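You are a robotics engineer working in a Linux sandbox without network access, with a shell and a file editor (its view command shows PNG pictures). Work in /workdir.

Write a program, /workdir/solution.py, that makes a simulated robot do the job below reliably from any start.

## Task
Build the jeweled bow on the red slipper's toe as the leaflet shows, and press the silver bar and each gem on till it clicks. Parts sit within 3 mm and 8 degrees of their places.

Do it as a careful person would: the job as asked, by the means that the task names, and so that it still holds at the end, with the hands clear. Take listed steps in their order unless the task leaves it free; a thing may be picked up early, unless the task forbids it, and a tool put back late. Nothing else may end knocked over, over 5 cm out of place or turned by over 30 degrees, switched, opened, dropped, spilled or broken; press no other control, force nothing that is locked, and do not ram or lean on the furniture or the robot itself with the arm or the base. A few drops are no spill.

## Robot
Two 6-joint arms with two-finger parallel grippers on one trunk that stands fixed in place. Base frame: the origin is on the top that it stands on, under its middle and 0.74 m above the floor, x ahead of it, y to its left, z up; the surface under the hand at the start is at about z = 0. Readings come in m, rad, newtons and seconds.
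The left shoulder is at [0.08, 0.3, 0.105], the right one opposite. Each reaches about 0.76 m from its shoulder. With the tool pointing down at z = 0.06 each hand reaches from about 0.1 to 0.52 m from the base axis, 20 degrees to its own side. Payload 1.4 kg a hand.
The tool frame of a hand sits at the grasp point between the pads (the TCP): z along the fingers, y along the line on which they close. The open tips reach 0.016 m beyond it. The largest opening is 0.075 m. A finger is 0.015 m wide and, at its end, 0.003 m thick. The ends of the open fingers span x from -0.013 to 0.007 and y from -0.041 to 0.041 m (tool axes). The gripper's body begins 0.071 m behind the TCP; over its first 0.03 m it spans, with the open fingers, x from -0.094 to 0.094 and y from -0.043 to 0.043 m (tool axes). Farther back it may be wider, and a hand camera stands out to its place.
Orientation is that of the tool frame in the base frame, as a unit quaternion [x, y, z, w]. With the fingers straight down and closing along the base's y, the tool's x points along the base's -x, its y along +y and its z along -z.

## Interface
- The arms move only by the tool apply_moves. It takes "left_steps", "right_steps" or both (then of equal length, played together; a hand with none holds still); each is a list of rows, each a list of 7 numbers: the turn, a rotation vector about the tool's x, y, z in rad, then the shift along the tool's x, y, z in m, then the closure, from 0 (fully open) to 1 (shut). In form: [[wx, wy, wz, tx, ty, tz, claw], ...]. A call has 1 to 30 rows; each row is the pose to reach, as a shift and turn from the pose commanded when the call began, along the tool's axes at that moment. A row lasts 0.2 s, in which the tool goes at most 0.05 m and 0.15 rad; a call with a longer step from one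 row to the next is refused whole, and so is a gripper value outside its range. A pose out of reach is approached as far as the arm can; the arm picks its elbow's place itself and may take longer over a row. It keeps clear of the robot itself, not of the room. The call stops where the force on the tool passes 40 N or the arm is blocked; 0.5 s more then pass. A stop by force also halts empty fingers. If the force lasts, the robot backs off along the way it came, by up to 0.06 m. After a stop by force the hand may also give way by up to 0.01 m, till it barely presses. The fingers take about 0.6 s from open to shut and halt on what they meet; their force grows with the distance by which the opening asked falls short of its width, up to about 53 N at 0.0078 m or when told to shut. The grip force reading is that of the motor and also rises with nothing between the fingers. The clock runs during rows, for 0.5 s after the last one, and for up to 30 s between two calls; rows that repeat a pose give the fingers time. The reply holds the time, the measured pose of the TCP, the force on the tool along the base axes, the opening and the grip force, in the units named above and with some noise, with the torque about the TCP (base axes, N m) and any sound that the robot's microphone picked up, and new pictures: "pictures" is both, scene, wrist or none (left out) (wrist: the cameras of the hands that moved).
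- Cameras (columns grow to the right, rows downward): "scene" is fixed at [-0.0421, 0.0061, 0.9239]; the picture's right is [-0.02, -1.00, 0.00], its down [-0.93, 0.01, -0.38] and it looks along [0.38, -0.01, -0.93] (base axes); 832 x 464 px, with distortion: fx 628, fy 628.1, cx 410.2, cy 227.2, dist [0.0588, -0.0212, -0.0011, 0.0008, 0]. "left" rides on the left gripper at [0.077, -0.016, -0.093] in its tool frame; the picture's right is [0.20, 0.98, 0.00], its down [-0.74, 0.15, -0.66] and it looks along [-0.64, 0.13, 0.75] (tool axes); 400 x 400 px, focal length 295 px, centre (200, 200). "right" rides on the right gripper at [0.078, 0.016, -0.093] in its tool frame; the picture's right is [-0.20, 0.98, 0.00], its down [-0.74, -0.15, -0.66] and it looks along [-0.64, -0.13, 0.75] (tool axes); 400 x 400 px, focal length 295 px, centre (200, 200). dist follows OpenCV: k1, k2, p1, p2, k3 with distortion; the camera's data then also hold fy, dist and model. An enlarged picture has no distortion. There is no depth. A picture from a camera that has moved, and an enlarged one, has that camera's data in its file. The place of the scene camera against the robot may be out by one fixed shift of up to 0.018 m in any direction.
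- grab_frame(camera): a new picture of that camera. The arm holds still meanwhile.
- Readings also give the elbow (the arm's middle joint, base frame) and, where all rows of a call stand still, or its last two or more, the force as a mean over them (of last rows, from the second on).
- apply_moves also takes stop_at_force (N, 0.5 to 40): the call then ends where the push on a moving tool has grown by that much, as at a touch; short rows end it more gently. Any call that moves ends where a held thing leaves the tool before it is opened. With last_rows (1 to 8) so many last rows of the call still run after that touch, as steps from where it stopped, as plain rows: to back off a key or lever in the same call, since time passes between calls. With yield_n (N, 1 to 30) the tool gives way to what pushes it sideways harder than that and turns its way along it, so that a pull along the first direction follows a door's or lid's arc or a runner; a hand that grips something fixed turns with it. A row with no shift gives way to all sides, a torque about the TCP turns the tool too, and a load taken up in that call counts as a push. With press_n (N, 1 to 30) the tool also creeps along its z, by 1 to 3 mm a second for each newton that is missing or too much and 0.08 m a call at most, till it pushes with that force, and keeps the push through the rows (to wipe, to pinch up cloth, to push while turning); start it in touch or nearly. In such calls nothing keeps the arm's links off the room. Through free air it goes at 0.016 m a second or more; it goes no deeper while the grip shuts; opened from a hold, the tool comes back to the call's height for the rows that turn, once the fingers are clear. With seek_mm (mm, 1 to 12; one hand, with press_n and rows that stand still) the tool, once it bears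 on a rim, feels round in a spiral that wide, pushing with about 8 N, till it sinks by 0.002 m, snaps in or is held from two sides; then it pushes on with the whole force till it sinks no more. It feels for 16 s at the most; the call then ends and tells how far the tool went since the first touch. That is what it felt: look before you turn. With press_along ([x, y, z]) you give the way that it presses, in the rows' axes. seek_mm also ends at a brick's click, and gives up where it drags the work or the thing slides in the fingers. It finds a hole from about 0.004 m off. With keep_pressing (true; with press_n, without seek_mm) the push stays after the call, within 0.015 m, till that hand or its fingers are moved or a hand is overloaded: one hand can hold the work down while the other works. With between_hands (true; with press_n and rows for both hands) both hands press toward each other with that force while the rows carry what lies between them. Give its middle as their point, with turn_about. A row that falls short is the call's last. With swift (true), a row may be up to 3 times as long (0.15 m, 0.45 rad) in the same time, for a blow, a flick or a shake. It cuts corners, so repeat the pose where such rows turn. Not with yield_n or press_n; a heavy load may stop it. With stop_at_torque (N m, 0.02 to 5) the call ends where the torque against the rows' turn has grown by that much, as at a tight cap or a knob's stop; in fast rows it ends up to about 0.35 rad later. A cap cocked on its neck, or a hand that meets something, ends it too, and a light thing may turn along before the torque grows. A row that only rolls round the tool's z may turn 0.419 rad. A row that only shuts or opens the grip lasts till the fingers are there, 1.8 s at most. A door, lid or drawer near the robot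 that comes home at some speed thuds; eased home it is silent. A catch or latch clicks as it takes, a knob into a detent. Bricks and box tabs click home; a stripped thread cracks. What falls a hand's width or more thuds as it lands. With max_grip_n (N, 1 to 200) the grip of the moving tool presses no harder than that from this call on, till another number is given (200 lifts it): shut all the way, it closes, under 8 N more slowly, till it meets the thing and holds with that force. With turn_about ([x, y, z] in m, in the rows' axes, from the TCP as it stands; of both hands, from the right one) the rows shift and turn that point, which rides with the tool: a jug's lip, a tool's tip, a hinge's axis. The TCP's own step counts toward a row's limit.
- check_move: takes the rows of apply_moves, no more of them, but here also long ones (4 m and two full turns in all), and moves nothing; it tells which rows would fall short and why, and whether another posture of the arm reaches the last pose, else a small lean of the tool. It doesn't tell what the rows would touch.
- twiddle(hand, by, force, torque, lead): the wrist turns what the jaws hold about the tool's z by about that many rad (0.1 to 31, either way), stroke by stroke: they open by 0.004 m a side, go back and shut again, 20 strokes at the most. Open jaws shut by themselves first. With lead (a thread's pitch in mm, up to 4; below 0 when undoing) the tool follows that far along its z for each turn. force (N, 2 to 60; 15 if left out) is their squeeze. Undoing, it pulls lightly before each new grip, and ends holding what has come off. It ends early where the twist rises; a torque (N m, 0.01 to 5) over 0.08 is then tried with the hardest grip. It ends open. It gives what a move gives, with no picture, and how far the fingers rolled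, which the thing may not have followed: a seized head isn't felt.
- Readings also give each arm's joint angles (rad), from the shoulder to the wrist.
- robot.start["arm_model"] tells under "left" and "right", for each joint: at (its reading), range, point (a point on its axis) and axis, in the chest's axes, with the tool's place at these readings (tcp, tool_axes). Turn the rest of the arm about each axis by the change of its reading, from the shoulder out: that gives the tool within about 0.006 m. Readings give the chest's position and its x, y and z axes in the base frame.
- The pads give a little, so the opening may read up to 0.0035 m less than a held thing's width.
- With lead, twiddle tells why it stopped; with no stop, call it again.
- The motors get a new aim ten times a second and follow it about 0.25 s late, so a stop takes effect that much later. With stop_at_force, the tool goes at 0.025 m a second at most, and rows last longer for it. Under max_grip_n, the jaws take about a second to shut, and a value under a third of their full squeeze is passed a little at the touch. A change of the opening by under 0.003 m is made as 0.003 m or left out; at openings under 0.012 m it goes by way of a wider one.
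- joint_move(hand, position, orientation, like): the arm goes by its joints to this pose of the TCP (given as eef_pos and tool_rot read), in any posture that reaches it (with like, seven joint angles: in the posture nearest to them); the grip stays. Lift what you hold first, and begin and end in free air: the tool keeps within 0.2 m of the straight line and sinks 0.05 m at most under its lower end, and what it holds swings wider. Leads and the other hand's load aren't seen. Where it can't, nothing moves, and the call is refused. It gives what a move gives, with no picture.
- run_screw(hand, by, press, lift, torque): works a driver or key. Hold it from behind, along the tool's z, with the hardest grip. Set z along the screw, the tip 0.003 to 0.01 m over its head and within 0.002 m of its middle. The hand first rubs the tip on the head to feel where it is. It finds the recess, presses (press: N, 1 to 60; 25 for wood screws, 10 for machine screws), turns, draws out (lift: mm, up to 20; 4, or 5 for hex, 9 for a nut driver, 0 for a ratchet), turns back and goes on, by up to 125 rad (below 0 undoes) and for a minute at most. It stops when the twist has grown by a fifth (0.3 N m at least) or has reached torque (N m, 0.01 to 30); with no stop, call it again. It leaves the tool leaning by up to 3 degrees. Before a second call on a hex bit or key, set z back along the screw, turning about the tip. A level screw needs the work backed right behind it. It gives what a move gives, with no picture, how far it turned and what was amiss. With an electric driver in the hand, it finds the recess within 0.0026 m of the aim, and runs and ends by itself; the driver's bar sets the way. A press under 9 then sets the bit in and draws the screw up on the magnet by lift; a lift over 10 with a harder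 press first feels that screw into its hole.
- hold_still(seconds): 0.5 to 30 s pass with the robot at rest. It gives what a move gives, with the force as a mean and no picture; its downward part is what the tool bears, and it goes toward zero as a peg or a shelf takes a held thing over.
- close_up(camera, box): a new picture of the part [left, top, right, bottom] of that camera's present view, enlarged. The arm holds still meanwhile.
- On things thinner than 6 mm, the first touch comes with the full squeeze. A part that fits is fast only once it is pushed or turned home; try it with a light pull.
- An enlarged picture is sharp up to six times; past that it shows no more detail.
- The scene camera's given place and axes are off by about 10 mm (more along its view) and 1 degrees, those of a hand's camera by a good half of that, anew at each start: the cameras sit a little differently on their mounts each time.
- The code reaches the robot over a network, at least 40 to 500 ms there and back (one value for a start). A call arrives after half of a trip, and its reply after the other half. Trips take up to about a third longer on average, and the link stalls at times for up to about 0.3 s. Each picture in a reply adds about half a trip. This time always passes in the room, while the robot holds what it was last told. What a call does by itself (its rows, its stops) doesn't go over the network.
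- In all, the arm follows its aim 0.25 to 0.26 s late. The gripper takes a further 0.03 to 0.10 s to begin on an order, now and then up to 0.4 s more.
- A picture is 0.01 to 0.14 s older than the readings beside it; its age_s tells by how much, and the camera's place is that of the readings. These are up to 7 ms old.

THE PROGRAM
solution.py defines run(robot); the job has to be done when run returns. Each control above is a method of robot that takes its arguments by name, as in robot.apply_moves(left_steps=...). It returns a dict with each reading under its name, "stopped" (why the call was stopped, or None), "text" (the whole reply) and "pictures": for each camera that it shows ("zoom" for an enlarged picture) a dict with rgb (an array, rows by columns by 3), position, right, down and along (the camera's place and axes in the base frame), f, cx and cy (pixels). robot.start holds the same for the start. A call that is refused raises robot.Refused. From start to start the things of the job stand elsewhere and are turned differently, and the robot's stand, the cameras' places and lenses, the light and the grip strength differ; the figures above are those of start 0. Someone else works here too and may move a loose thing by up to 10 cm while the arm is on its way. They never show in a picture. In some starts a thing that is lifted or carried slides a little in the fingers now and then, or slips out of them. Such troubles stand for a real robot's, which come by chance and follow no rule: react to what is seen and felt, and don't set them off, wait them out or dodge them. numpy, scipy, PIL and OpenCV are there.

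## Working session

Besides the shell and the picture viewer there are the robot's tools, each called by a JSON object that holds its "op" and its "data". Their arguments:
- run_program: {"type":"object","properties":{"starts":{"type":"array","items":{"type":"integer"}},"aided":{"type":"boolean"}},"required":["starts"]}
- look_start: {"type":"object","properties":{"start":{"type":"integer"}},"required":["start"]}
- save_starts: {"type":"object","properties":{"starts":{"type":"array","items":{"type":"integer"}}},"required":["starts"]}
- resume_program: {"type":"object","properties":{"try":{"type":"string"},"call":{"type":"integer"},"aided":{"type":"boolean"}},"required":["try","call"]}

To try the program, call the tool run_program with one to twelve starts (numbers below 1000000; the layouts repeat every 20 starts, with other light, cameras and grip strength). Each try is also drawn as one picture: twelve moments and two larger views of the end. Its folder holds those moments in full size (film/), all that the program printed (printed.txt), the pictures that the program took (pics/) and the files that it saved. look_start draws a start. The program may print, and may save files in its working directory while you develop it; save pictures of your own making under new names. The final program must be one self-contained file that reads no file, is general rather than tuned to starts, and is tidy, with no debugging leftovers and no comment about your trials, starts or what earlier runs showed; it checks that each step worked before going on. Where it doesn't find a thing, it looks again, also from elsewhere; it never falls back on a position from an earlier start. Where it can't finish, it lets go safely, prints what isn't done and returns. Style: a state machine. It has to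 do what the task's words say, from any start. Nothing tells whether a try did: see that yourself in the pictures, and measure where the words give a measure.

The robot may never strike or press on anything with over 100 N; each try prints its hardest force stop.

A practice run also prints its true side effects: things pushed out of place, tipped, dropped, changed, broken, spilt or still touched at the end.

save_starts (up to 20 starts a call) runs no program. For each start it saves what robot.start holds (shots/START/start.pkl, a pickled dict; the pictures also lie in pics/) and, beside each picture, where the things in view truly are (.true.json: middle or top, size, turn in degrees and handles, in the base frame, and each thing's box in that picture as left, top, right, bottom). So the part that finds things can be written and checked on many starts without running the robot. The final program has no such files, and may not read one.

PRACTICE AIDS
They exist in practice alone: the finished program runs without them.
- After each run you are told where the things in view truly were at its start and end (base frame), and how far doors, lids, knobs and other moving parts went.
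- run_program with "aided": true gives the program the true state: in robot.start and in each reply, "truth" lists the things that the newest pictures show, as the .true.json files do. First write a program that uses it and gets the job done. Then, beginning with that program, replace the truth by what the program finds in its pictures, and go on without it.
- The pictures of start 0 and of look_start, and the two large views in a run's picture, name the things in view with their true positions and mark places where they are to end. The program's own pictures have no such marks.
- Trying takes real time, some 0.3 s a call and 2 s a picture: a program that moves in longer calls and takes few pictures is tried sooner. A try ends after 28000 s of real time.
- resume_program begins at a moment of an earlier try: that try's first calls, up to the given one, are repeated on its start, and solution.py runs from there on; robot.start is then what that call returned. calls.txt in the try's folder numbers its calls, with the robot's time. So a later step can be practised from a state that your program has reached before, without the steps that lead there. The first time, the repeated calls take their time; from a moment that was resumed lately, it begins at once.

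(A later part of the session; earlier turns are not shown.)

{"op": "run_program", "data": {"starts": [605,705,715,713,708,704,702,706,712,710,700,701]}}

```text
start 605: the program ran to its end; ended at 607 s after 273 calls; force stops 0; side effects: none; picture: runs/040_start605/film.png
truly, at the start (base frame, m): ribbon tail piece middle [0.245, 0.335, 0.023], turned -90.0 degrees; large bow middle [0.375, 0.4, 0.024], turned -90.0 degrees; small bow middle [0.385, 0.02, 0.023], turned -90.0 degrees; setting bar middle [0.26, 0.43, 0.024], turned 0.0 degrees; square gem middle [0.373, 0.31, 0.018], turned 18.0 degrees; round gem middle [0.327, -0.043, 0.018], turned -29.0 degrees; round gem middle [0.22, 0.119, 0.02], turned -125.0 degrees; round gem middle [0.184, 0.006, 0.006], turned -102.0 degrees; flat glitter slipper middle [0.31, 0.21, 0.048], turned -90.0 degrees; bow work board middle [0.31, 0.21, 0.014], turned -90.0 degrees; bow leaflet middle [0.559, 0.336, 0.133], turned -93.0 degrees
truly, at the end (base frame, m): ribbon tail piece middle [0.228, 0.209, 0.064], turned -90.0 degrees; large bow middle [0.248, 0.209, 0.07], turned -90.0 degrees; small bow middle [0.248, 0.209, 0.077], turned -90.0 degrees; setting bar middle [0.248, 0.21, 0.085], turned -90.0 degrees; square gem middle [0.248, 0.21, 0.092], turned -90.0 degrees; round gem middle [0.248, 0.229, 0.092], turned -135.0 degrees; round gem middle [0.248, 0.19, 0.092], turned -135.0 degrees; round gem middle [0.248, 0.247, 0.092], turned 165.0 degrees; round gem middle [0.248, 0.173, 0.092], turned 165.0 degrees; flat glitter slipper middle [0.31, 0.209, 0.048], turned -91.0 degrees; bow work board middle [0.31, 0.21, 0.014], turned -90.0 degrees; bow leaflet middle [0.559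, 0.336, 0.133], turned -93.0 degrees

start 705: the program ran to its end; ended at 634 s after 279 calls; force stops 0; side effects: none; picture: runs/040_start705/film.png
truly, at the start (base frame, m): ribbon tail piece middle [0.245, 0.335, 0.023], turned -90.0 degrees; large bow middle [0.375, 0.4, 0.024], turned -90.0 degrees; small bow middle [0.385, 0.02, 0.023], turned -90.0 degrees; setting bar middle [0.26, 0.43, 0.024], turned 0.0 degrees; square gem middle [0.373, 0.31, 0.018], turned 18.0 degrees; round gem middle [0.314, 0.272, 0.018], turned -60.0 degrees; flat glitter slipper middle [0.31, 0.21, 0.048], turned -90.0 degrees; bow work board middle [0.31, 0.21, 0.014], turned -90.0 degrees; bow leaflet middle [0.559, 0.336, 0.133], turned -93.0 degrees
truly, at the end (base frame, m): ribbon tail piece middle [0.227, 0.211, 0.064], turned -91.0 degrees; large bow middle [0.247, 0.211, 0.07], turned -91.0 degrees; small bow middle [0.248, 0.211, 0.077], turned -91.0 degrees; setting bar middle [0.248, 0.21, 0.085], turned -90.0 degrees; square gem middle [0.248, 0.21, 0.092], turned -90.0 degrees; round gem middle [0.248, 0.191, 0.092], turned 45.0 degrees; round gem middle [0.248, 0.23, 0.092], turned 75.0 degrees; round gem middle [0.248, 0.173, 0.092], turned 165.0 degrees; round gem middle [0.248, 0.247, 0.092], turned 105.0 degrees; flat glitter slipper middle [0.31, 0.21, 0.048], turned -91.0 degrees; bow work board middle [0.31, 0.21, 0.014], turned -90.0 degrees; bow leaflet middle [0.559, 0.336, 0.133], turned -93.0 degrees
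Setback: the green gem is not where it was

start 715: the program ran to its end; ended at 844 s after 324 calls; force stops 0; side effects: none; picture: runs/040_start715/film.png
truly, at the start (base frame, m): ribbon tail piece middle [0.245, 0.435, 0.023], turned -90.0 degrees; large bow middle [0.375, 0.5, 0.024], turned -90.0 degrees; small bow middle [0.385, 0.12, 0.023], turned -90.0 degrees; setting bar middle [0.26, 0.53, 0.024], turned 0.0 degrees; square gem middle [0.458, 0.251, 0.006], turned 177.0 degrees; round gem middle [0.201, 0.178, 0.02], turned -109.0 degrees; round gem middle [0.211, 0.219, 0.02], turned -82.0 degrees; round gem middle [0.237, 0.107, 0.021], turned -109.0 degrees; round gem middle [0.451, 0.481, 0.006], turned 75.0 degrees; flat glitter slipper middle [0.31, 0.31, 0.048], turned -90.0 degrees; bow work board middle [0.31, 0.31, 0.014], turned -90.0 degrees
truly, at the end (base frame, m): ribbon tail piece middle [0.23, 0.307, 0.064], turned -89.0 degrees; large bow middle [0.25, 0.307, 0.07], turned -89.0 degrees; small bow middle [0.25, 0.307, 0.077], turned -89.0 degrees; setting bar middle [0.25, 0.306, 0.085], turned -90.0 degrees; square gem middle [0.25, 0.306, 0.092], turned -1.0 degrees; round gem middle [0.25, 0.287, 0.092], turned 134.0 degrees; round gem middle [0.25, 0.326, 0.092], turned 75.0 degrees; round gem middle [0.25, 0.269, 0.092], turned -105.0 degrees; round gem middle [0.25, 0.343, 0.092], turned 14.0 degrees; flat glitter slipper middle [0.312, 0.307, 0.048], turned -89.0 degrees; bow work board middle [0.31, 0.31, 0.014], turned -90.0 degrees

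start 713: the program ran to its end; ended at 607 s after 270 calls; force stops 0; side effects: none; picture: runs/040_start713/film.png
truly, at the start (base frame, m): ribbon tail piece middle [0.295, 0.335, 0.023], turned -90.0 degrees; large bow middle [0.425, 0.4, 0.024], turned -90.0 degrees; small bow middle [0.435, 0.02, 0.023], turned -90.0 degrees; setting bar middle [0.31, 0.43, 0.024], turned 0.0 degrees; square gem middle [0.351, 0.031, 0.021], turned 41.0 degrees; round gem middle [0.389, -0.025, 0.018], turned -8.0 degrees; round gem middle [0.402, -0.129, 0.006], turned 6.0 degrees; round gem middle [0.225, -0.061, 0.006], turned 57.0 degrees; round gem middle [0.511, 0.123, 0.007], turned 127.0 degrees; flat glitter slipper middle [0.36, 0.21, 0.048], turned -90.0 degrees; bow work board middle [0.36, 0.21, 0.014], turned -90.0 degrees; bow leaflet middle [0.615, 0.158, 0.133], turned -91.0 degrees
truly, at the end (base frame, m): ribbon tail piece middle [0.28, 0.209, 0.064], turned -89.0 degrees; large bow middle [0.3, 0.209, 0.07], turned -91.0 degrees; small bow middle [0.3, 0.209, 0.077], turned -91.0 degrees; setting bar middle [0.3, 0.21, 0.085], turned -91.0 degrees; square gem middle [0.3, 0.21, 0.092], turned -1.0 degrees; round gem middle [0.3, 0.19, 0.092], turned -105.0 degrees; round gem middle [0.3, 0.229, 0.092], turned -15.0 degrees; round gem middle [0.3, 0.173, 0.092], turned 134.0 degrees; round gem middle [0.3, 0.247, 0.092], turned -45.0 degrees; flat glitter slipper middle [0.362, 0.209, 0.048], turned -91.0 degrees; bow work board middle [0.36, 0.21, 0.014], turned -90.0 degrees; bow leaflet middle [0.615, 0.158, 0.133], turned -91.0 degrees

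start 708: the program ran to its end; ended at 547 s after 220 calls; force stops 0; side effects: none; picture: runs/040_start708/film.png
truly, at the start (base frame, m): ribbon tail piece middle [0.195, 0.435, 0.023], turned -90.0 degrees; large bow middle [0.325, 0.5, 0.024], turned -90.0 degrees; small bow middle [0.335, 0.12, 0.023], turned -90.0 degrees; setting bar middle [0.21, 0.53, 0.024], turned 0.0 degrees; square gem middle [0.407, 0.121, 0.006], turned 12.0 degrees; round gem middle [0.272, 0.04, 0.018], turned 137.0 degrees; round gem middle [0.163, 0.085, 0.021], turned 157.0 degrees; round gem middle [0.18, 0.235, 0.018], turned -137.0 degrees; round gem middle [0.289, 0.243, 0.018], turned 135.0 degrees; bow leaflet middle [0.517, 0.297, 0.133], turned -91.0 degrees; flat glitter slipper middle [0.26, 0.31, 0.048], turned -90.0 degrees; bow work board middle [0.26, 0.31, 0.014], turned -90.0 degrees
truly, at the end (base frame, m): ribbon tail piece middle [0.18, 0.31, 0.064], turned -91.0 degrees; large bow middle [0.2, 0.309, 0.07], turned -91.0 degrees; small bow middle [0.2, 0.309, 0.077], turned 89.0 degrees; setting bar middle [0.2, 0.31, 0.085], turned 90.0 degrees; square gem middle [0.2, 0.31, 0.092], turned 179.0 degrees; round gem middle [0.2, 0.29, 0.092], turned 14.0 degrees; round gem middle [0.2, 0.329, 0.092], turned 15.0 degrees; round gem middle [0.2, 0.273, 0.092], turned -136.0 degrees; round gem middle [0.2, 0.347, 0.092], turned -45.0 degrees; flat glitter slipper middle [0.262, 0.309, 0.048], turned -91.0 degrees; bow work board middle [0.26, 0.31, 0.014], turned -90.0 degrees; bow leaflet middle [0.517, 0.297, 0.133], turned -91.0 degrees

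start 704: the program ran to its end; ended at 570 s after 243 calls; force stops 0; side effects: none; picture: runs/040_start704/film.png
truly, at the start (base frame, m): ribbon tail piece middle [0.295, 0.435, 0.023], turned -90.0 degrees; large bow middle [0.425, 0.5, 0.024], turned -90.0 degrees; small bow middle [0.435, 0.12, 0.023], turned -90.0 degrees; setting bar middle [0.31, 0.53, 0.024], turned 0.0 degrees; square gem middle [0.496, 0.146, 0.006], turned 159.0 degrees; round gem middle [0.231, 0.13, 0.006], turned 45.0 degrees; round gem middle [0.363, 0.036, 0.018], turned -132.0 degrees; round gem middle [0.421, 0.044, 0.018], turned 162.0 degrees; round gem middle [0.404, 0.39, 0.018], turned -85.0 degrees; flat glitter slipper middle [0.36, 0.31, 0.048], turned -90.0 degrees; bow work board middle [0.36, 0.31, 0.014], turned -90.0 degrees
truly, at the end (base frame, m): ribbon tail piece middle [0.279, 0.308, 0.064], turned -90.0 degrees; large bow middle [0.299, 0.308, 0.07], turned -90.0 degrees; small bow middle [0.299, 0.308, 0.077], turned -90.0 degrees; setting bar middle [0.299, 0.308, 0.085], turned -91.0 degrees; square gem middle [0.299, 0.308, 0.092], turned 179.0 degrees; round gem middle [0.299, 0.328, 0.092], turned -46.0 degrees; round gem middle [0.298, 0.289, 0.092], turned 134.0 degrees; round gem middle [0.298, 0.271, 0.092], turned 164.0 degrees; round gem middle [0.3, 0.345, 0.092], turned 74.0 degrees; flat glitter slipper middle [0.361, 0.308, 0.048], turned -90.0 degrees; bow work board middle [0.36, 0.31, 0.014], turned -90.0 degrees

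start 702: the program ran to its end; ended at 507 s after 211 calls; force stops 0; side effects: none; picture: runs/040_start702/film.png
truly, at the start (base frame, m): ribbon tail piece middle [0.295, 0.335, 0.023], turned -90.0 degrees; large bow middle [0.425, 0.4, 0.024], turned -90.0 degrees; small bow middle [0.435, 0.02, 0.023], turned -90.0 degrees; setting bar middle [0.31, 0.43, 0.024], turned 0.0 degrees; square gem middle [0.409, 0.286, 0.018], turned -69.0 degrees; round gem middle [0.293, -0.042, 0.021], turned -75.0 degrees; round gem middle [0.326, -0.066, 0.018], turned -170.0 degrees; round gem middle [0.233, -0.019, 0.006], turned -88.0 degrees; round gem middle [0.442, 0.144, 0.018], turned -171.0 degrees; flat glitter slipper middle [0.36, 0.21, 0.048], turned -90.0 degrees; bow work board middle [0.36, 0.21, 0.014], turned -90.0 degrees; bow leaflet middle [0.607, 0.225, 0.133], turned -86.0 degrees
truly, at the end (base frame, m): ribbon tail piece middle [0.275, 0.214, 0.064], turned -92.0 degrees; large bow middle [0.295, 0.214, 0.07], turned -92.0 degrees; small bow middle [0.296, 0.214, 0.077], turned -92.0 degrees; setting bar middle [0.296, 0.214, 0.085], turned -92.0 degrees; square gem middle [0.296, 0.214, 0.092], turned -2.0 degrees; round gem middle [0.296, 0.234, 0.092], turned 103.0 degrees; round gem middle [0.295, 0.195, 0.092], turned -107.0 degrees; round gem middle [0.294, 0.177, 0.092], turned -167.0 degrees; round gem middle [0.297, 0.251, 0.092], turned 134.0 degrees; flat glitter slipper middle [0.358, 0.212, 0.048], turned -92.0 degrees; bow work board middle [0.36, 0.21, 0.014], turned -90.0 degrees; bow leaflet middle [0.607, 0.225, 0.133], turned -86.0 degrees

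start 706: the program ran to its end; ended at 504 s after 216 calls; force stops 0; side effects: none; picture: runs/040_start706/film.png
truly, at the start (base frame, m): ribbon tail piece middle [0.245, 0.185, 0.023], turned -90.0 degrees; large bow middle [0.375, 0.25, 0.024], turned -90.0 degrees; small bow middle [0.385, -0.13, 0.023], turned -90.0 degrees; setting bar middle [0.26, 0.28, 0.024], turned 0.0 degrees; square gem middle [0.368, -0.052, 0.018], turned 178.0 degrees; round gem middle [0.192, -0.126, 0.018], turned -116.0 degrees; round gem middle [0.343, -0.196, 0.018], turned -43.0 degrees; round gem middle [0.182, -0.06, 0.006], turned 98.0 degrees; round gem middle [0.401, 0.167, 0.018], turned 60.0 degrees; bow leaflet middle [0.555, 0.119, 0.133], turned -91.0 degrees; flat glitter slipper middle [0.31, 0.06, 0.048], turned -90.0 degrees; bow work board middle [0.31, 0.06, 0.014], turned -90.0 degrees
truly, at the end (base frame, m): ribbon tail piece middle [0.226, 0.058, 0.064], turned -89.0 degrees; large bow middle [0.246, 0.058, 0.07], turned 91.0 degrees; small bow middle [0.246, 0.058, 0.077], turned -89.0 degrees; setting bar middle [0.246, 0.058, 0.085], turned -90.0 degrees; square gem middle [0.246, 0.058, 0.092], turned 180.0 degrees; round gem middle [0.246, 0.039, 0.092], turned -46.0 degrees; round gem middle [0.246, 0.078, 0.092], turned -16.0 degrees; round gem middle [0.246, 0.021, 0.092], turned -75.0 degrees; round gem middle [0.247, 0.095, 0.092], turned 45.0 degrees; flat glitter slipper middle [0.308, 0.06, 0.048], turned -89.0 degrees; bow work board middle [0.31, 0.06, 0.014], turned -90.0 degrees; bow leaflet middle [0.555, 0.119, 0.133], turned -91.0 degrees

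start 712: the program ran to its end; ended at 564 s after 228 calls; force stops 0; side effects: none; picture: runs/040_start712/film.png
truly, at the start (base frame, m): ribbon tail piece middle [0.245, 0.435, 0.023], turned -90.0 degrees; large bow middle [0.375, 0.5, 0.024], turned -90.0 degrees; small bow middle [0.385, 0.12, 0.023], turned -90.0 degrees; setting bar middle [0.26, 0.53, 0.024], turned 0.0 degrees; square gem middle [0.362, 0.211, 0.018], turned -93.0 degrees; round gem middle [0.219, 0.134, 0.021], turned 55.0 degrees; round gem middle [0.179, 0.075, 0.006], turned -68.0 degrees; round gem middle [0.215, 0.044, 0.018], turned 5.0 degrees; round gem middle [0.312, 0.183, 0.021], turned 132.0 degrees; flat glitter slipper middle [0.31, 0.31, 0.048], turned -90.0 degrees; bow work board middle [0.31, 0.31, 0.014], turned -90.0 degrees; bow leaflet middle [0.559, 0.264, 0.133], turned -87.0 degrees
truly, at the end (base frame, m): ribbon tail piece middle [0.228, 0.308, 0.064], turned -90.0 degrees; large bow middle [0.248, 0.308, 0.07], turned -90.0 degrees; small bow middle [0.248, 0.308, 0.077], turned -90.0 degrees; setting bar middle [0.248, 0.308, 0.085], turned -93.0 degrees; square gem middle [0.248, 0.308, 0.092], turned -3.0 degrees; round gem middle [0.247, 0.289, 0.092], turned 13.0 degrees; round gem middle [0.249, 0.327, 0.092], turned -167.0 degrees; round gem middle [0.246, 0.271, 0.092], turned 162.0 degrees; flat glitter slipper middle [0.31, 0.308, 0.048], turned -90.0 degrees; bow work board middle [0.31, 0.31, 0.014], turned -90.0 degrees; bow leaflet middle [0.559, 0.264, 0.133], turned -87.0 degrees

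start 710: the program ran to its end; ended at 617 s after 233 calls; force stops 0; side effects: none; picture: runs/040_start710/film.png
truly, at the start (base frame, m): ribbon tail piece middle [0.295, 0.335, 0.023], turned -90.0 degrees; large bow middle [0.425, 0.4, 0.024], turned -90.0 degrees; small bow middle [0.435, 0.02, 0.023], turned -90.0 degrees; setting bar middle [0.31, 0.43, 0.024], turned 0.0 degrees; square gem middle [0.396, 0.102, 0.018], turned 90.0 degrees; round gem middle [0.439, -0.069, 0.018], turned 4.0 degrees; round gem middle [0.329, -0.121, 0.006], turned 179.0 degrees; round gem middle [0.233, 0.007, 0.006], turned -100.0 degrees; round gem middle [0.313, 0.103, 0.021], turned -117.0 degrees; flat glitter slipper middle [0.36, 0.21, 0.048], turned -90.0 degrees; bow work board middle [0.36, 0.21, 0.014], turned -90.0 degrees; bow leaflet middle [0.621, 0.251, 0.133], turned -92.0 degrees
truly, at the end (base frame, m): ribbon tail piece middle [0.281, 0.21, 0.064], turned -90.0 degrees; large bow middle [0.301, 0.21, 0.07], turned -90.0 degrees; small bow middle [0.301, 0.21, 0.077], turned -90.0 degrees; setting bar middle [0.301, 0.21, 0.085], turned -91.0 degrees; square gem middle [0.301, 0.21, 0.092], turned 89.0 degrees; round gem middle [0.301, 0.23, 0.092], turned 14.0 degrees; round gem middle [0.301, 0.191, 0.092], turned 44.0 degrees; round gem middle [0.301, 0.173, 0.092], turned -16.0 degrees; round gem middle [0.302, 0.247, 0.092], turned 44.0 degrees; flat glitter slipper middle [0.363, 0.209, 0.048], turned -91.0 degrees; bow work board middle [0.36, 0.21, 0.014], turned -90.0 degrees; bow leaflet middle [0.621, 0.251, 0.133], turned -92.0 degrees

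start 700: the program ran to its end; ended at 600 s after 267 calls; force stops 0; side effects: none; picture: runs/040_start700/film.png
truly, at the start (base frame, m): ribbon tail piece middle [0.295, 0.135, 0.023], turned -90.0 degrees; large bow middle [0.425, 0.2, 0.024], turned -90.0 degrees; small bow middle [0.435, -0.18, 0.023], turned -90.0 degrees; setting bar middle [0.31, 0.23, 0.024], turned 0.0 degrees; square gem middle [0.361, -0.061, 0.018], turned 27.0 degrees; round gem middle [0.225, -0.272, 0.006], turned -150.0 degrees; round gem middle [0.267, -0.159, 0.021], turned 159.0 degrees; round gem middle [0.477, -0.252, 0.018], turned -75.0 degrees; round gem middle [0.471, 0.075, 0.018], turned 159.0 degrees; bow leaflet middle [0.614, 0.104, 0.133], turned -86.0 degrees; flat glitter slipper middle [0.36, 0.01, 0.048], turned -90.0 degrees; bow work board middle [0.36, 0.01, 0.014], turned -90.0 degrees
truly, at the end (base frame, m): ribbon tail piece middle [0.276, 0.012, 0.064], turned -92.0 degrees; large bow middle [0.296, 0.011, 0.07], turned 90.0 degrees; small bow middle [0.296, 0.011, 0.077], turned -90.0 degrees; setting bar middle [0.296, 0.011, 0.085], turned -90.0 degrees; square gem middle [0.296, 0.011, 0.092], turned 0.0 degrees; round gem middle [0.296, 0.03, 0.092], turned -105.0 degrees; round gem middle [0.296, -0.009, 0.092], turned -164.0 degrees; round gem middle [0.296, -0.026, 0.092], turned -15.0 degrees; round gem middle [0.296, 0.048, 0.092], turned 46.0 degrees; flat glitter slipper middle [0.358, 0.011, 0.048], turned -90.0 degrees; bow work board middle [0.36, 0.01, 0.014], turned -90.0 degrees; bow leaflet middle [0.614, 0.104, 0.133], turned -86.0 degrees

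start 701: the program ran to its end; ended at 1045 s after 433 calls; force stops 0; side effects: none; picture: runs/040_start701/film.png
truly, at the start (base frame, m): ribbon tail piece middle [0.295, 0.285, 0.023], turned -90.0 degrees; large bow middle [0.425, 0.35, 0.024], turned -90.0 degrees; small bow middle [0.435, -0.03, 0.023], turned -90.0 degrees; setting bar middle [0.31, 0.38, 0.024], turned 0.0 degrees; square gem middle [0.464, 0.072, 0.018], turned -28.0 degrees; round gem middle [0.374, -0.11, 0.018], turned 36.0 degrees; round gem middle [0.256, -0.074, 0.021], turned 160.0 degrees; round gem middle [0.232, -0.037, 0.006], turned -79.0 degrees; round gem middle [0.376, 0.034, 0.018], turned 90.0 degrees; flat glitter slipper middle [0.36, 0.16, 0.048], turned -90.0 degrees; bow work board middle [0.36, 0.16, 0.014], turned -90.0 degrees; bow leaflet middle [0.611, 0.13, 0.133], turned -92.0 degrees
truly, at the end (base frame, m): ribbon tail piece middle [0.279, 0.157, 0.064], turned -90.0 degrees; large bow middle [0.299, 0.157, 0.07], turned 91.0 degrees; small bow middle [0.299, 0.157, 0.077], turned 91.0 degrees; setting bar middle [0.299, 0.157, 0.085], turned -90.0 degrees; square gem middle [0.299, 0.157, 0.092], turned -90.0 degrees; round gem middle [0.299, 0.177, 0.092], turned 14.0 degrees; round gem middle [0.299, 0.138, 0.092], turned 45.0 degrees; round gem middle [0.299, 0.12, 0.092], turned -105.0 degrees; round gem middle [0.299, 0.194, 0.092], turned -105.0 degrees; flat glitter slipper middle [0.361, 0.158, 0.048], turned -89.0 degrees; bow work board middle [0.36, 0.16, 0.014], turned -90.0 degrees; bow leaflet middle [0.611, 0.13, 0.133], turned -92.0 degrees
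Setback: no hand can take the small bow where it lies
```

```bash
cd /workdir && cp -r src keep/src_040; cat > sm.sh <<'E'
for d in runs/$1_*; do echo $d snaps $(grep -c 'snap' $d/trace.txt) pops $(grep -c 'pop' $d/trace.txt) $(grep -oE '^(EXAMINE|TAMP|RETRY|SET_DOWN|SEARCH|RECOVER)' $d/trace.txt | sort | uniq -c | tr -s ' \n' ' '); done
E
sh sm.sh 040; grep -n 'step 2' runs/040_start701/trace.txt | head -1; awk '/step 2 /{p=1} /step 3 /{p=0} p' runs/040_start701/trace.txt | grep -vE '^   (settle|feel|line|travel)' | cut -c1-170 | head -120
```

```text
runs/040_start605 snaps 6 pops 0 2 EXAMINE 3 SET_DOWN
runs/040_start700 snaps 6 pops 0 6 EXAMINE 2 RETRY 1 TAMP
runs/040_start701 snaps 6 pops 0 1 EXAMINE 1 RECOVER 10 SET_DOWN 1 TAMP
runs/040_start702 snaps 7 pops 1 1 EXAMINE 1 SET_DOWN
runs/040_start704 snaps 6 pops 0 3 SET_DOWN
runs/040_start705 snaps 7 pops 1 1 EXAMINE 1 RECOVER 3 SET_DOWN 1 TAMP
runs/040_start706 snaps 6 pops 0 1 SET_DOWN
runs/040_start708 snaps 6 pops 0 2 SET_DOWN
runs/040_start710 snaps 7 pops 1 1 EXAMINE 1 TAMP
runs/040_start712 snaps 8 pops 2 2 EXAMINE 1 SET_DOWN
runs/040_start713 snaps 7 pops 1 1 EXAMINE 3 SET_DOWN 1 TAMP
runs/040_start715 snaps 6 pops 0 8 SET_DOWN
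70:THINK step 2 #46 t 113
THINK step 2 #46 t 113
   plan left cost 5.9 tool x [-0.    0.94 -0.34] z [ 0.   -0.34 -0.94] open 34 seat x [-0.    0.94 -0.34] 0.1s
APPROACH step 2 #46 t 113
   look o017 left 1.00 249 moved [ 0.53 -0.31  4.04 -0.51 -0.76 -0.03] 
   thing o018 small bow 0.52 122 moved [ 4.87 -7.15  0.02  0.01 -0.03  0.36] at [  79.87 -197.15   23.02] tilt 0 yaw 0
   hunt 1 1.02 [  75.78 -190.12   21.96] z [ 0.04 -0.    1.  ] 0.4s
   thing o019 small bow 0.74 176 moved [ 4.62 -3.29  5.09  2.73 -3.71 -0.43] at [  80.2  -193.56   27.05] tilt 3 yaw 0
   thing o020 small bow 0.54 127 moved [-0.41 -3.8   0.02 -0.01 -0.04  0.24] at [  79.85 -197.2    23.02] tilt 0 yaw 0
THINK step 2 #48 t 117
   plan right cost 6.0 tool x [-0.    0.98  0.18] z [-0.04  0.18 -0.98] open 34 rest [-170. -115.    1.] tilt 0 0.6s
   look o021 right 0.90 183 moved [30.98 -4.16  5.38 -1.82 -2.05 -0.29] 
   look o022 right 0.84 209 moved [-7.98  1.99 -3.97  0.4   0.19  0.32] 
APPROACH step 2 #55 t 147
   look o023 right 1.00 249 moved [ 1.68  3.62  6.01 -0.24  1.24 -0.73] 
   hunt 2 0.87 [  75.84 -191.2    20.26] z [-0. -0.  1.] 0.8s
   thing o024 small bow 0.80 191 moved [-0.38  1.73  4.57  0.72 -0.76 -0.64] at [  75.42 -189.5    24.83] tilt 1 yaw -0
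   thing o025 small bow 0.74 181 moved [-0.21 -0.53  0.03 -0.01 -0.01  0.23] at [  75.26 -189.99   23.03] tilt 0 yaw 0
PICK step 2 #59 t 157
SET_DOWN step 2 #63 t 169
   look o026 right 0.98 145 moved [ 0.97 -1.73 -0.15 -0.26 -0.13  0.13] 
   held o027 0.89 223 moved [ 1.44  0.06 -0.62 -0.25  0.13 -0.41] at [ 0.28  0.06 18.7 ]
LOCATE step 2 #68 t 180
   look o028 left 0.97 241 moved [-0.63  1.11 -0.44  0.05  0.24 -0.02] 
   hunt 1 1.03 [-170.64 -108.81   23.18] z [0.15 0.17 0.97] 0.4s
   thing o029 small bow 0.50 116 moved [ 1.3  -1.81 -5.55  2.97 -5.84  0.09] at [-169.64 -110.77   17.69] tilt 7 yaw 57
   thing o030 small bow 0.59 130 moved [ 2.13 -4.77  0.01 -0.02 -0.    1.81] at [-167.67 -115.89    3.01] tilt 0 yaw 58
   look o031 left 0.95 234 moved [-1.14  0.12 -0.49  0.25  0.05 -0.22] 
   hunt 2 0.95 [-167.49 -115.31    8.8 ] z [-0.15 -0.07  0.99] 0.8s
   thing o032 small bow 0.68 123 moved [ 0.06  1.15 -1.12  4.11 -1.64  2.33] at [-167.51 -114.4     7.64] tilt 13 yaw 61
THINK step 2 #75 t 195
   plan left cost 3.2 tool x [-0.86  0.5  -0.08] z [ 0.17  0.14 -0.97] open 34 rest [-170. -115.    1.] tilt 0 1.0s
APPROACH step 2 #75 t 195
   look o033 left 0.92 225 moved [ 0.6  -0.3   0.41 -0.03 -0.01  0.11] 
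   hunt 3 0.96 [-168.02 -114.72    9.41] z [-0.12 -0.02  0.99] 1.2s
   thing o034 small bow 0.73 152 moved [-2.02  0.52  1.22  0.48 -0.12  0.95] at [-170.04 -114.23   10.63] tilt 7 yaw 60
PICK step 2 #78 t 202
SET_DOWN step 2 #82 t 214
   look o035 left 1.00 234 moved [-1.02  0.75  0.74 -0.04  0.    0.05] 
   held o036 0.84 165 moved [-2.26 -0.12  1.43  2.73 -1.27 -0.56] at [-1.96 -0.12 19.23]
LOCATE step 2 #87 t 228
   look o037 left 1.00 226 moved [ 0.21  0.35 -0.38  0.08  0.02  0.11] 
   hunt 1 0.99 [-157.78 -106.89   41.81] z [-0.47  0.18  0.86] 0.5s
   thing o038 small bow 0.29 70 moved [-0.77 -0.59 -0.38  3.61  4.    1.2 ] at [-158.37 -107.68   41.55] tilt 25 yaw -65
   look o039 left 0.97 240 moved [ 0.25  0.63 -0.14  0.02 -0.02 -0.05] 
   hunt 2 0.91 [-168.56 -117.57   12.58] z [-0.12 -0.01  0.99] 0.8s
   thing o040 small bow 0.71 165 moved [-1.21 -0.68 -3.94  0.95  0.7   0.68] at [-169.74 -118.31    8.64] tilt 6 yaw -60
THINK step 2 #93 t 236
   plan left cost 3.0 tool x [-0.86 -0.5  -0.11] z [ 0.1   0.03 -0.99] open 34 rest [-170. -115.    1.] tilt 0 0.9s
APPROACH step 2 #93 t 236
   look o041 left 0.93 228 moved [-0.12  0.58 -0.11  0.07  0.01 -0.05] 
   hunt 3 0.70 [-167.11 -117.32   12.69] z [-0.17  0.11  0.98] 1.1s
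   thing o042 small bow 0.52 112 moved [-4.23 -2.37 -2.23  9.35  3.45  0.93] at [-171.16 -120.17   10.5 ] tilt 7 yaw -60
PICK step 2 #96 t 243
SET_DOWN step 2 #100 t 255
   look o043 left 0.97 233 moved [-0.57  0.78  0.54  0.03 -0.    0.11] 
   held o044 0.71 135 moved [ 0.09 -0.11  0.98  0.7   2.09 -0.58] at [ 0.17 -0.11 19.24]
LOCATE step 2 #106 t 272
   look o045 left 0.97 224 moved [-0.62  0.19 -0.4   0.11  0.1  -0.15] 
   hunt 1 1.00 [-156.09 -103.97   47.95] z [-0.53  0.21  0.82] 0.5s
   thing o046 small bow 0.36 68 moved [-1.35 -1.2  -0.23 -0.91  0.17 -0.41] at [-157.43 -105.12   47.72] tilt 35 yaw 110
   look o047 left 0.96 238 moved [ 0.16  0.84 -0.04  0.03 -0.04  0.1 ] 
   hunt 2 0.89 [-169.63 -116.88   12.38] z [-0.2   0.12  0.97] 0.7s
   thing o048 small bow 0.59 114 moved [-1.88  0.19 -2.23 -1.18 -3.12  1.31] at [-171.68 -116.64   10.1 ] tilt 17 yaw 120
THINK step 2 #112 t 280
   plan left cost 3.2 tool x [0.83 0.53 0.14] z [ 0.25 -0.14 -0.96] open 34 rest [-170. -115.    1.] tilt 0 0.7s
APPROACH step 2 #112 t 280
   look o049 left 0.99 240 moved [-0.3  -0.    0.12  0.07 -0.04 -0.04] 
   hunt 3 0.95 [-169.58 -117.59   10.11] z [-0.14  0.08  0.99] 1.0s
   thing o050 small bow 0.71 139 moved [-1.13  0.51 -0.24  4.03  1.16  0.35] at [-170.64 -117.29    9.88] tilt 7 yaw 121
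   thing o051 small bow 0.48 89 moved [-0.83 -2.36 -0.02 -0.02 -0.02  0.07] at [-171.12 -119.67    2.98] tilt 0 yaw 121
PICK step 2 #115 t 288
SET_DOWN step 2 #119 t 300
   look o052 left 1.00 222 moved [-0.59  0.07  0.45 -0.06 -0.01 -0.19] 
   held o053 0.76 149 moved [-0.44  0.02  0.27 -0.35 -0.6  -0.37] at [ 0.2   0.02 18.09]
LOCATE step 2 #124 t 309
   look o054 left 1.00 239 moved [ 0.35 -0.03 -0.33  0.07  0.02  0.2 ] 
   hunt 1 0.99 [-158.1  -106.94   41.44] z [-0.46  0.17  0.87] 0.4s
   thing o055 small bow 0.29 68 moved [ 0.02  0.26 -0.26  3.97  4.05  1.12] at [-157.9  -106.88   41.3 ] tilt 25 yaw 115
   look o056 left 0.96 241 moved [-0.09  0.44 -0.27 -0.   -0.02  0.06] 
   hunt 2 0.90 [-169.06 -117.03   11.84] z [-0.17  0.1   0.98] 0.6s
   thing o057 small bow 0.50 125 moved [-1.33  0.14 -2.95 -1.35 -2.56  1.15] at [-170.53 -116.83    8.86] tilt 14 yaw 120
THINK step 2 #130 t 318
   plan right cost 3.2 tool x [-0.85 -0.51 -0.12] z [ 0.22 -0.12 -0.97] open 34 rest [-170. -115.    1.] tilt 0 0.7s
APPROACH step 2 #131 t 323
   look o058 right 0.94 229 moved [ 0.31  0.22 -0.3   0.03 -0.03 -0.06] 
   hunt 3 0.90 [-168.96 -118.      9.78] z [-0.09 -0.04  0.99] 0.9s
   thing o059 small bow 0.76 174 moved [-2.29  0.36  0.46 -1.81 -0.11  0.6 ] at [-171.26 -117.55   10.25] tilt 5 yaw 120
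PICK step 2 #134 t 328
SET_DOWN step 2 #140 t 346
   look o060 right 0.92 166 moved [-0.08  0.2  -0.48 -0.13 -0.    0.15] 
   held o061 0.92 206 moved [-0.18 -0.03  0.67 -0.06 -1.37 -0.41] at [ 1.66 -0.03 17.92]
LOCATE step 2 #145 t 356
   look o062 right 0.93 226 moved [-0.15 -0.26 -0.12 -0.04  0.02 -0.02] 
   hunt 1 0.99 [-155.95 -116.54    3.08] z [ 0.96 -0.26  0.04] 0.4s
   thing o063 small bow 0.54 117 moved [ 1.48  3.41 -2.48  7.02  1.88  9.69] at [-154.38 -112.64    0.43] tilt 91 yaw 84
   look o064 right 0.92 199 moved [ 0.31 -0.3   0.42 -0.04  0.1  -0.03] 
   hunt 2 0.93 [-150.9  -118.64   -1.87] z [ 0.96 -0.29  0.06] 0.7s
   thing o065 small bow 0.26 62 moved [ -3.81   4.96   8.02   0.28 -12.16  -6.44] at [-154.93 -114.      6.74] tilt 75 yaw 68
THINK step 2 #151 t 367
   plan right cost 24.6 tool x [-0.21 -0.8  -0.57] z [ 0.21  0.53 -0.82] open 18 rest [-170.19 -117.14   35.03] tilt 46 0.5s
APPROACH step 2 #151 t 367
   look o066 right 0.85 187 moved [ 0.34  0.53  0.62 -0.05  0.08  0.03] 
   hunt 3 0.70 [-167.55 -113.62    7.23] z [-0.18 -0.16  0.97] 1.7s
   thing o067 small bow 0.52 130 moved [ 0.03  1.18  1.94 -6.55  3.43  2.8 ] at [-167.32 -112.12    9.23] tilt 7 yaw -103
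THINK step 2 #154 t 374
   plan right cost 3.9 tool x [-0.96  0.26  0.05] z [ 0.01  0.21 -0.98] open 34 rest [-170. -115.    1.] tilt 0 0.8s
APPROACH step 2 #154 t 374
   look o068 right 0.87 162 moved [ 0.17 -0.04  0.34 -0.06 -0.09  0.02] 
   hunt 1 0.97 [-140.77 -142.18   15.93] z [-0.49 -0.68  0.54] 1.6s
   thing o069 small bow 0.43 85 moved [ 2.3  -2.93  3.79 -4.31 -5.27  0.9 ] at [-138.58 -145.01   19.73] tilt 57 yaw -177
THINK step 2 #157 t 383
   plan right cost 7.8 tool x [ 0.24 -0.92 -0.31] z [ 0.61  0.39 -0.69] open 34 rest [-170. -115.    1.] tilt 0 0.5s
APPROACH step 2 #157 t 383
   look o070 right 0.89 208 moved [-0.04  0.15 -0.47 -0.1   0.15 -0.03] 
   hunt 1 1.01 [-172.61 -124.49    4.57] z [0.25 0.68 0.7 ] 1.2s
   thing o071 small bow 0.41 77 moved [-0.02 -1.45  0.47 -6.32  0.16 -4.17] at [-172.48 -125.79    4.8 ] tilt 52 yaw -161
THINK step 2 #160 t 393
   plan right cost 24.8 tool x [ 0.87 -0.47  0.15] z [ 0.43  0.57 -0.7 ] open 18 rest [-172.19 -115.02   15.25] tilt 47 0.4s
APPROACH step 2 #160 t 393
   look o072 right 0.75 143 moved [-1.21  0.58  0.09  0.04  0.07  0.21] 
```

```bash
cd /workdir && ls && wc -l src/*.py && ls runs/040_start701 | head -150
```

```text
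a.png
b.png
build.py
c.png
d.png
dev
keep
mont.py
ov.sh
pics
runs
sheet0.png
sheet1.png
shots
sm.sh
solution.py
src
start0
t1.py
tab.py
tr.sh
trace.txt
v.png
v2.png
   118 src/a_base.py
    76 src/b_kin.py
   193 src/c_shapes.py
   244 src/d_track.py
    97 src/e_find.py
   109 src/f_world.py
   408 src/g_arm.py
   416 src/h_see.py
   293 src/i_plan.py
   463 src/j_job.py
  2417 total
calls.txt
film
film.png
log.pkl
meas.pkl
o001_look.jpg
o002_look.jpg
o003_look.jpg
o004_stack.jpg
o005_look.jpg
o006_thing.jpg
o007_look.jpg
o008_held.jpg
o009_look.jpg
o010_stack.jpg
o011_look.jpg
o012_thing.jpg
o013_look.jpg
o014_held.jpg
o015_look.jpg
o016_stack.jpg
o017_look.jpg
o018_thing.jpg
o019_thing.jpg
o020_thing.jpg
o021_look.jpg
o022_look.jpg
o023_look.jpg
o024_thing.jpg
o025_thing.jpg
o026_look.jpg
o027_held.jpg
o028_look.jpg
o029_thing.jpg
o030_thing.jpg
o031_look.jpg
o032_thing.jpg
o033_look.jpg
o034_thing.jpg
o035_look.jpg
o036_held.jpg
o037_look.jpg
o038_thing.jpg
o039_look.jpg
o040_thing.jpg
o041_look.jpg
o042_thing.jpg
o043_look.jpg
o044_held.jpg
o045_look.jpg
o046_thing.jpg
o047_look.jpg
o048_thing.jpg
o049_look.jpg
o050_thing.jpg
o051_thing.jpg
o052_look.jpg
o053_held.jpg
o054_look.jpg
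o055_thing.jpg
o056_look.jpg
o057_thing.jpg
o058_look.jpg
o059_thing.jpg
o060_look.jpg
o061_held.jpg
o062_look.jpg
o063_thing.jpg
o064_look.jpg
o065_thing.jpg
o066_look.jpg
o067_thing.jpg
o068_look.jpg
o069_thing.jpg
o070_look.jpg
o071_thing.jpg
o072_look.jpg
o073_thing.jpg
o074_look.jpg
o075_thing.jpg
o076_look.jpg
o077_thing.jpg
o078_look.jpg
o079_thing.jpg
o080_look.jpg
o081_thing.jpg
o082_look.jpg
o083_held.jpg
o084_look.jpg
o085_thing.jpg
o086_look.jpg
o087_thing.jpg
o088_look.jpg
o089_thing.jpg
o090_look.jpg
o091_thing.jpg
o092_look.jpg
o093_held.jpg
o094_look.jpg
o095_thing.jpg
o096_thing.jpg
o097_look.jpg
o098_thing.jpg
o099_look.jpg
o100_held.jpg
o101_held.jpg
o102_look.jpg
o103_stack.jpg
o104_look.jpg
o105_thing.jpg
o106_look.jpg
o107_held.jpg
o108_stack.jpg
o109_look.jpg
o110_thing.jpg
o111_look.jpg
o112_thing.jpg
o113_look.jpg
o114_held.jpg
o115_stack.jpg
o116_look.jpg
o117_thing.jpg
o118_look.jpg
o119_thing.jpg
o120_look.jpg
o121_held.jpg
o122_stack.jpg
o123_look.jpg
o124_stack.jpg
o125_look.jpg
o126_stack.jpg
o127_thing.jpg
o128_look.jpg
o129_look.jpg
o130_thing.jpg
o131_look.jpg
o132_thing.jpg
o133_look.jpg
o134_held.jpg
o135_held.jpg
o136_stack.jpg
o137_look.jpg
o138_thing.jpg
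o139_look.jpg
o140_thing.jpg
o141_look.jpg
o142_held.jpg
o143_look.jpg
o144_thing.jpg
o145_look.jpg
```

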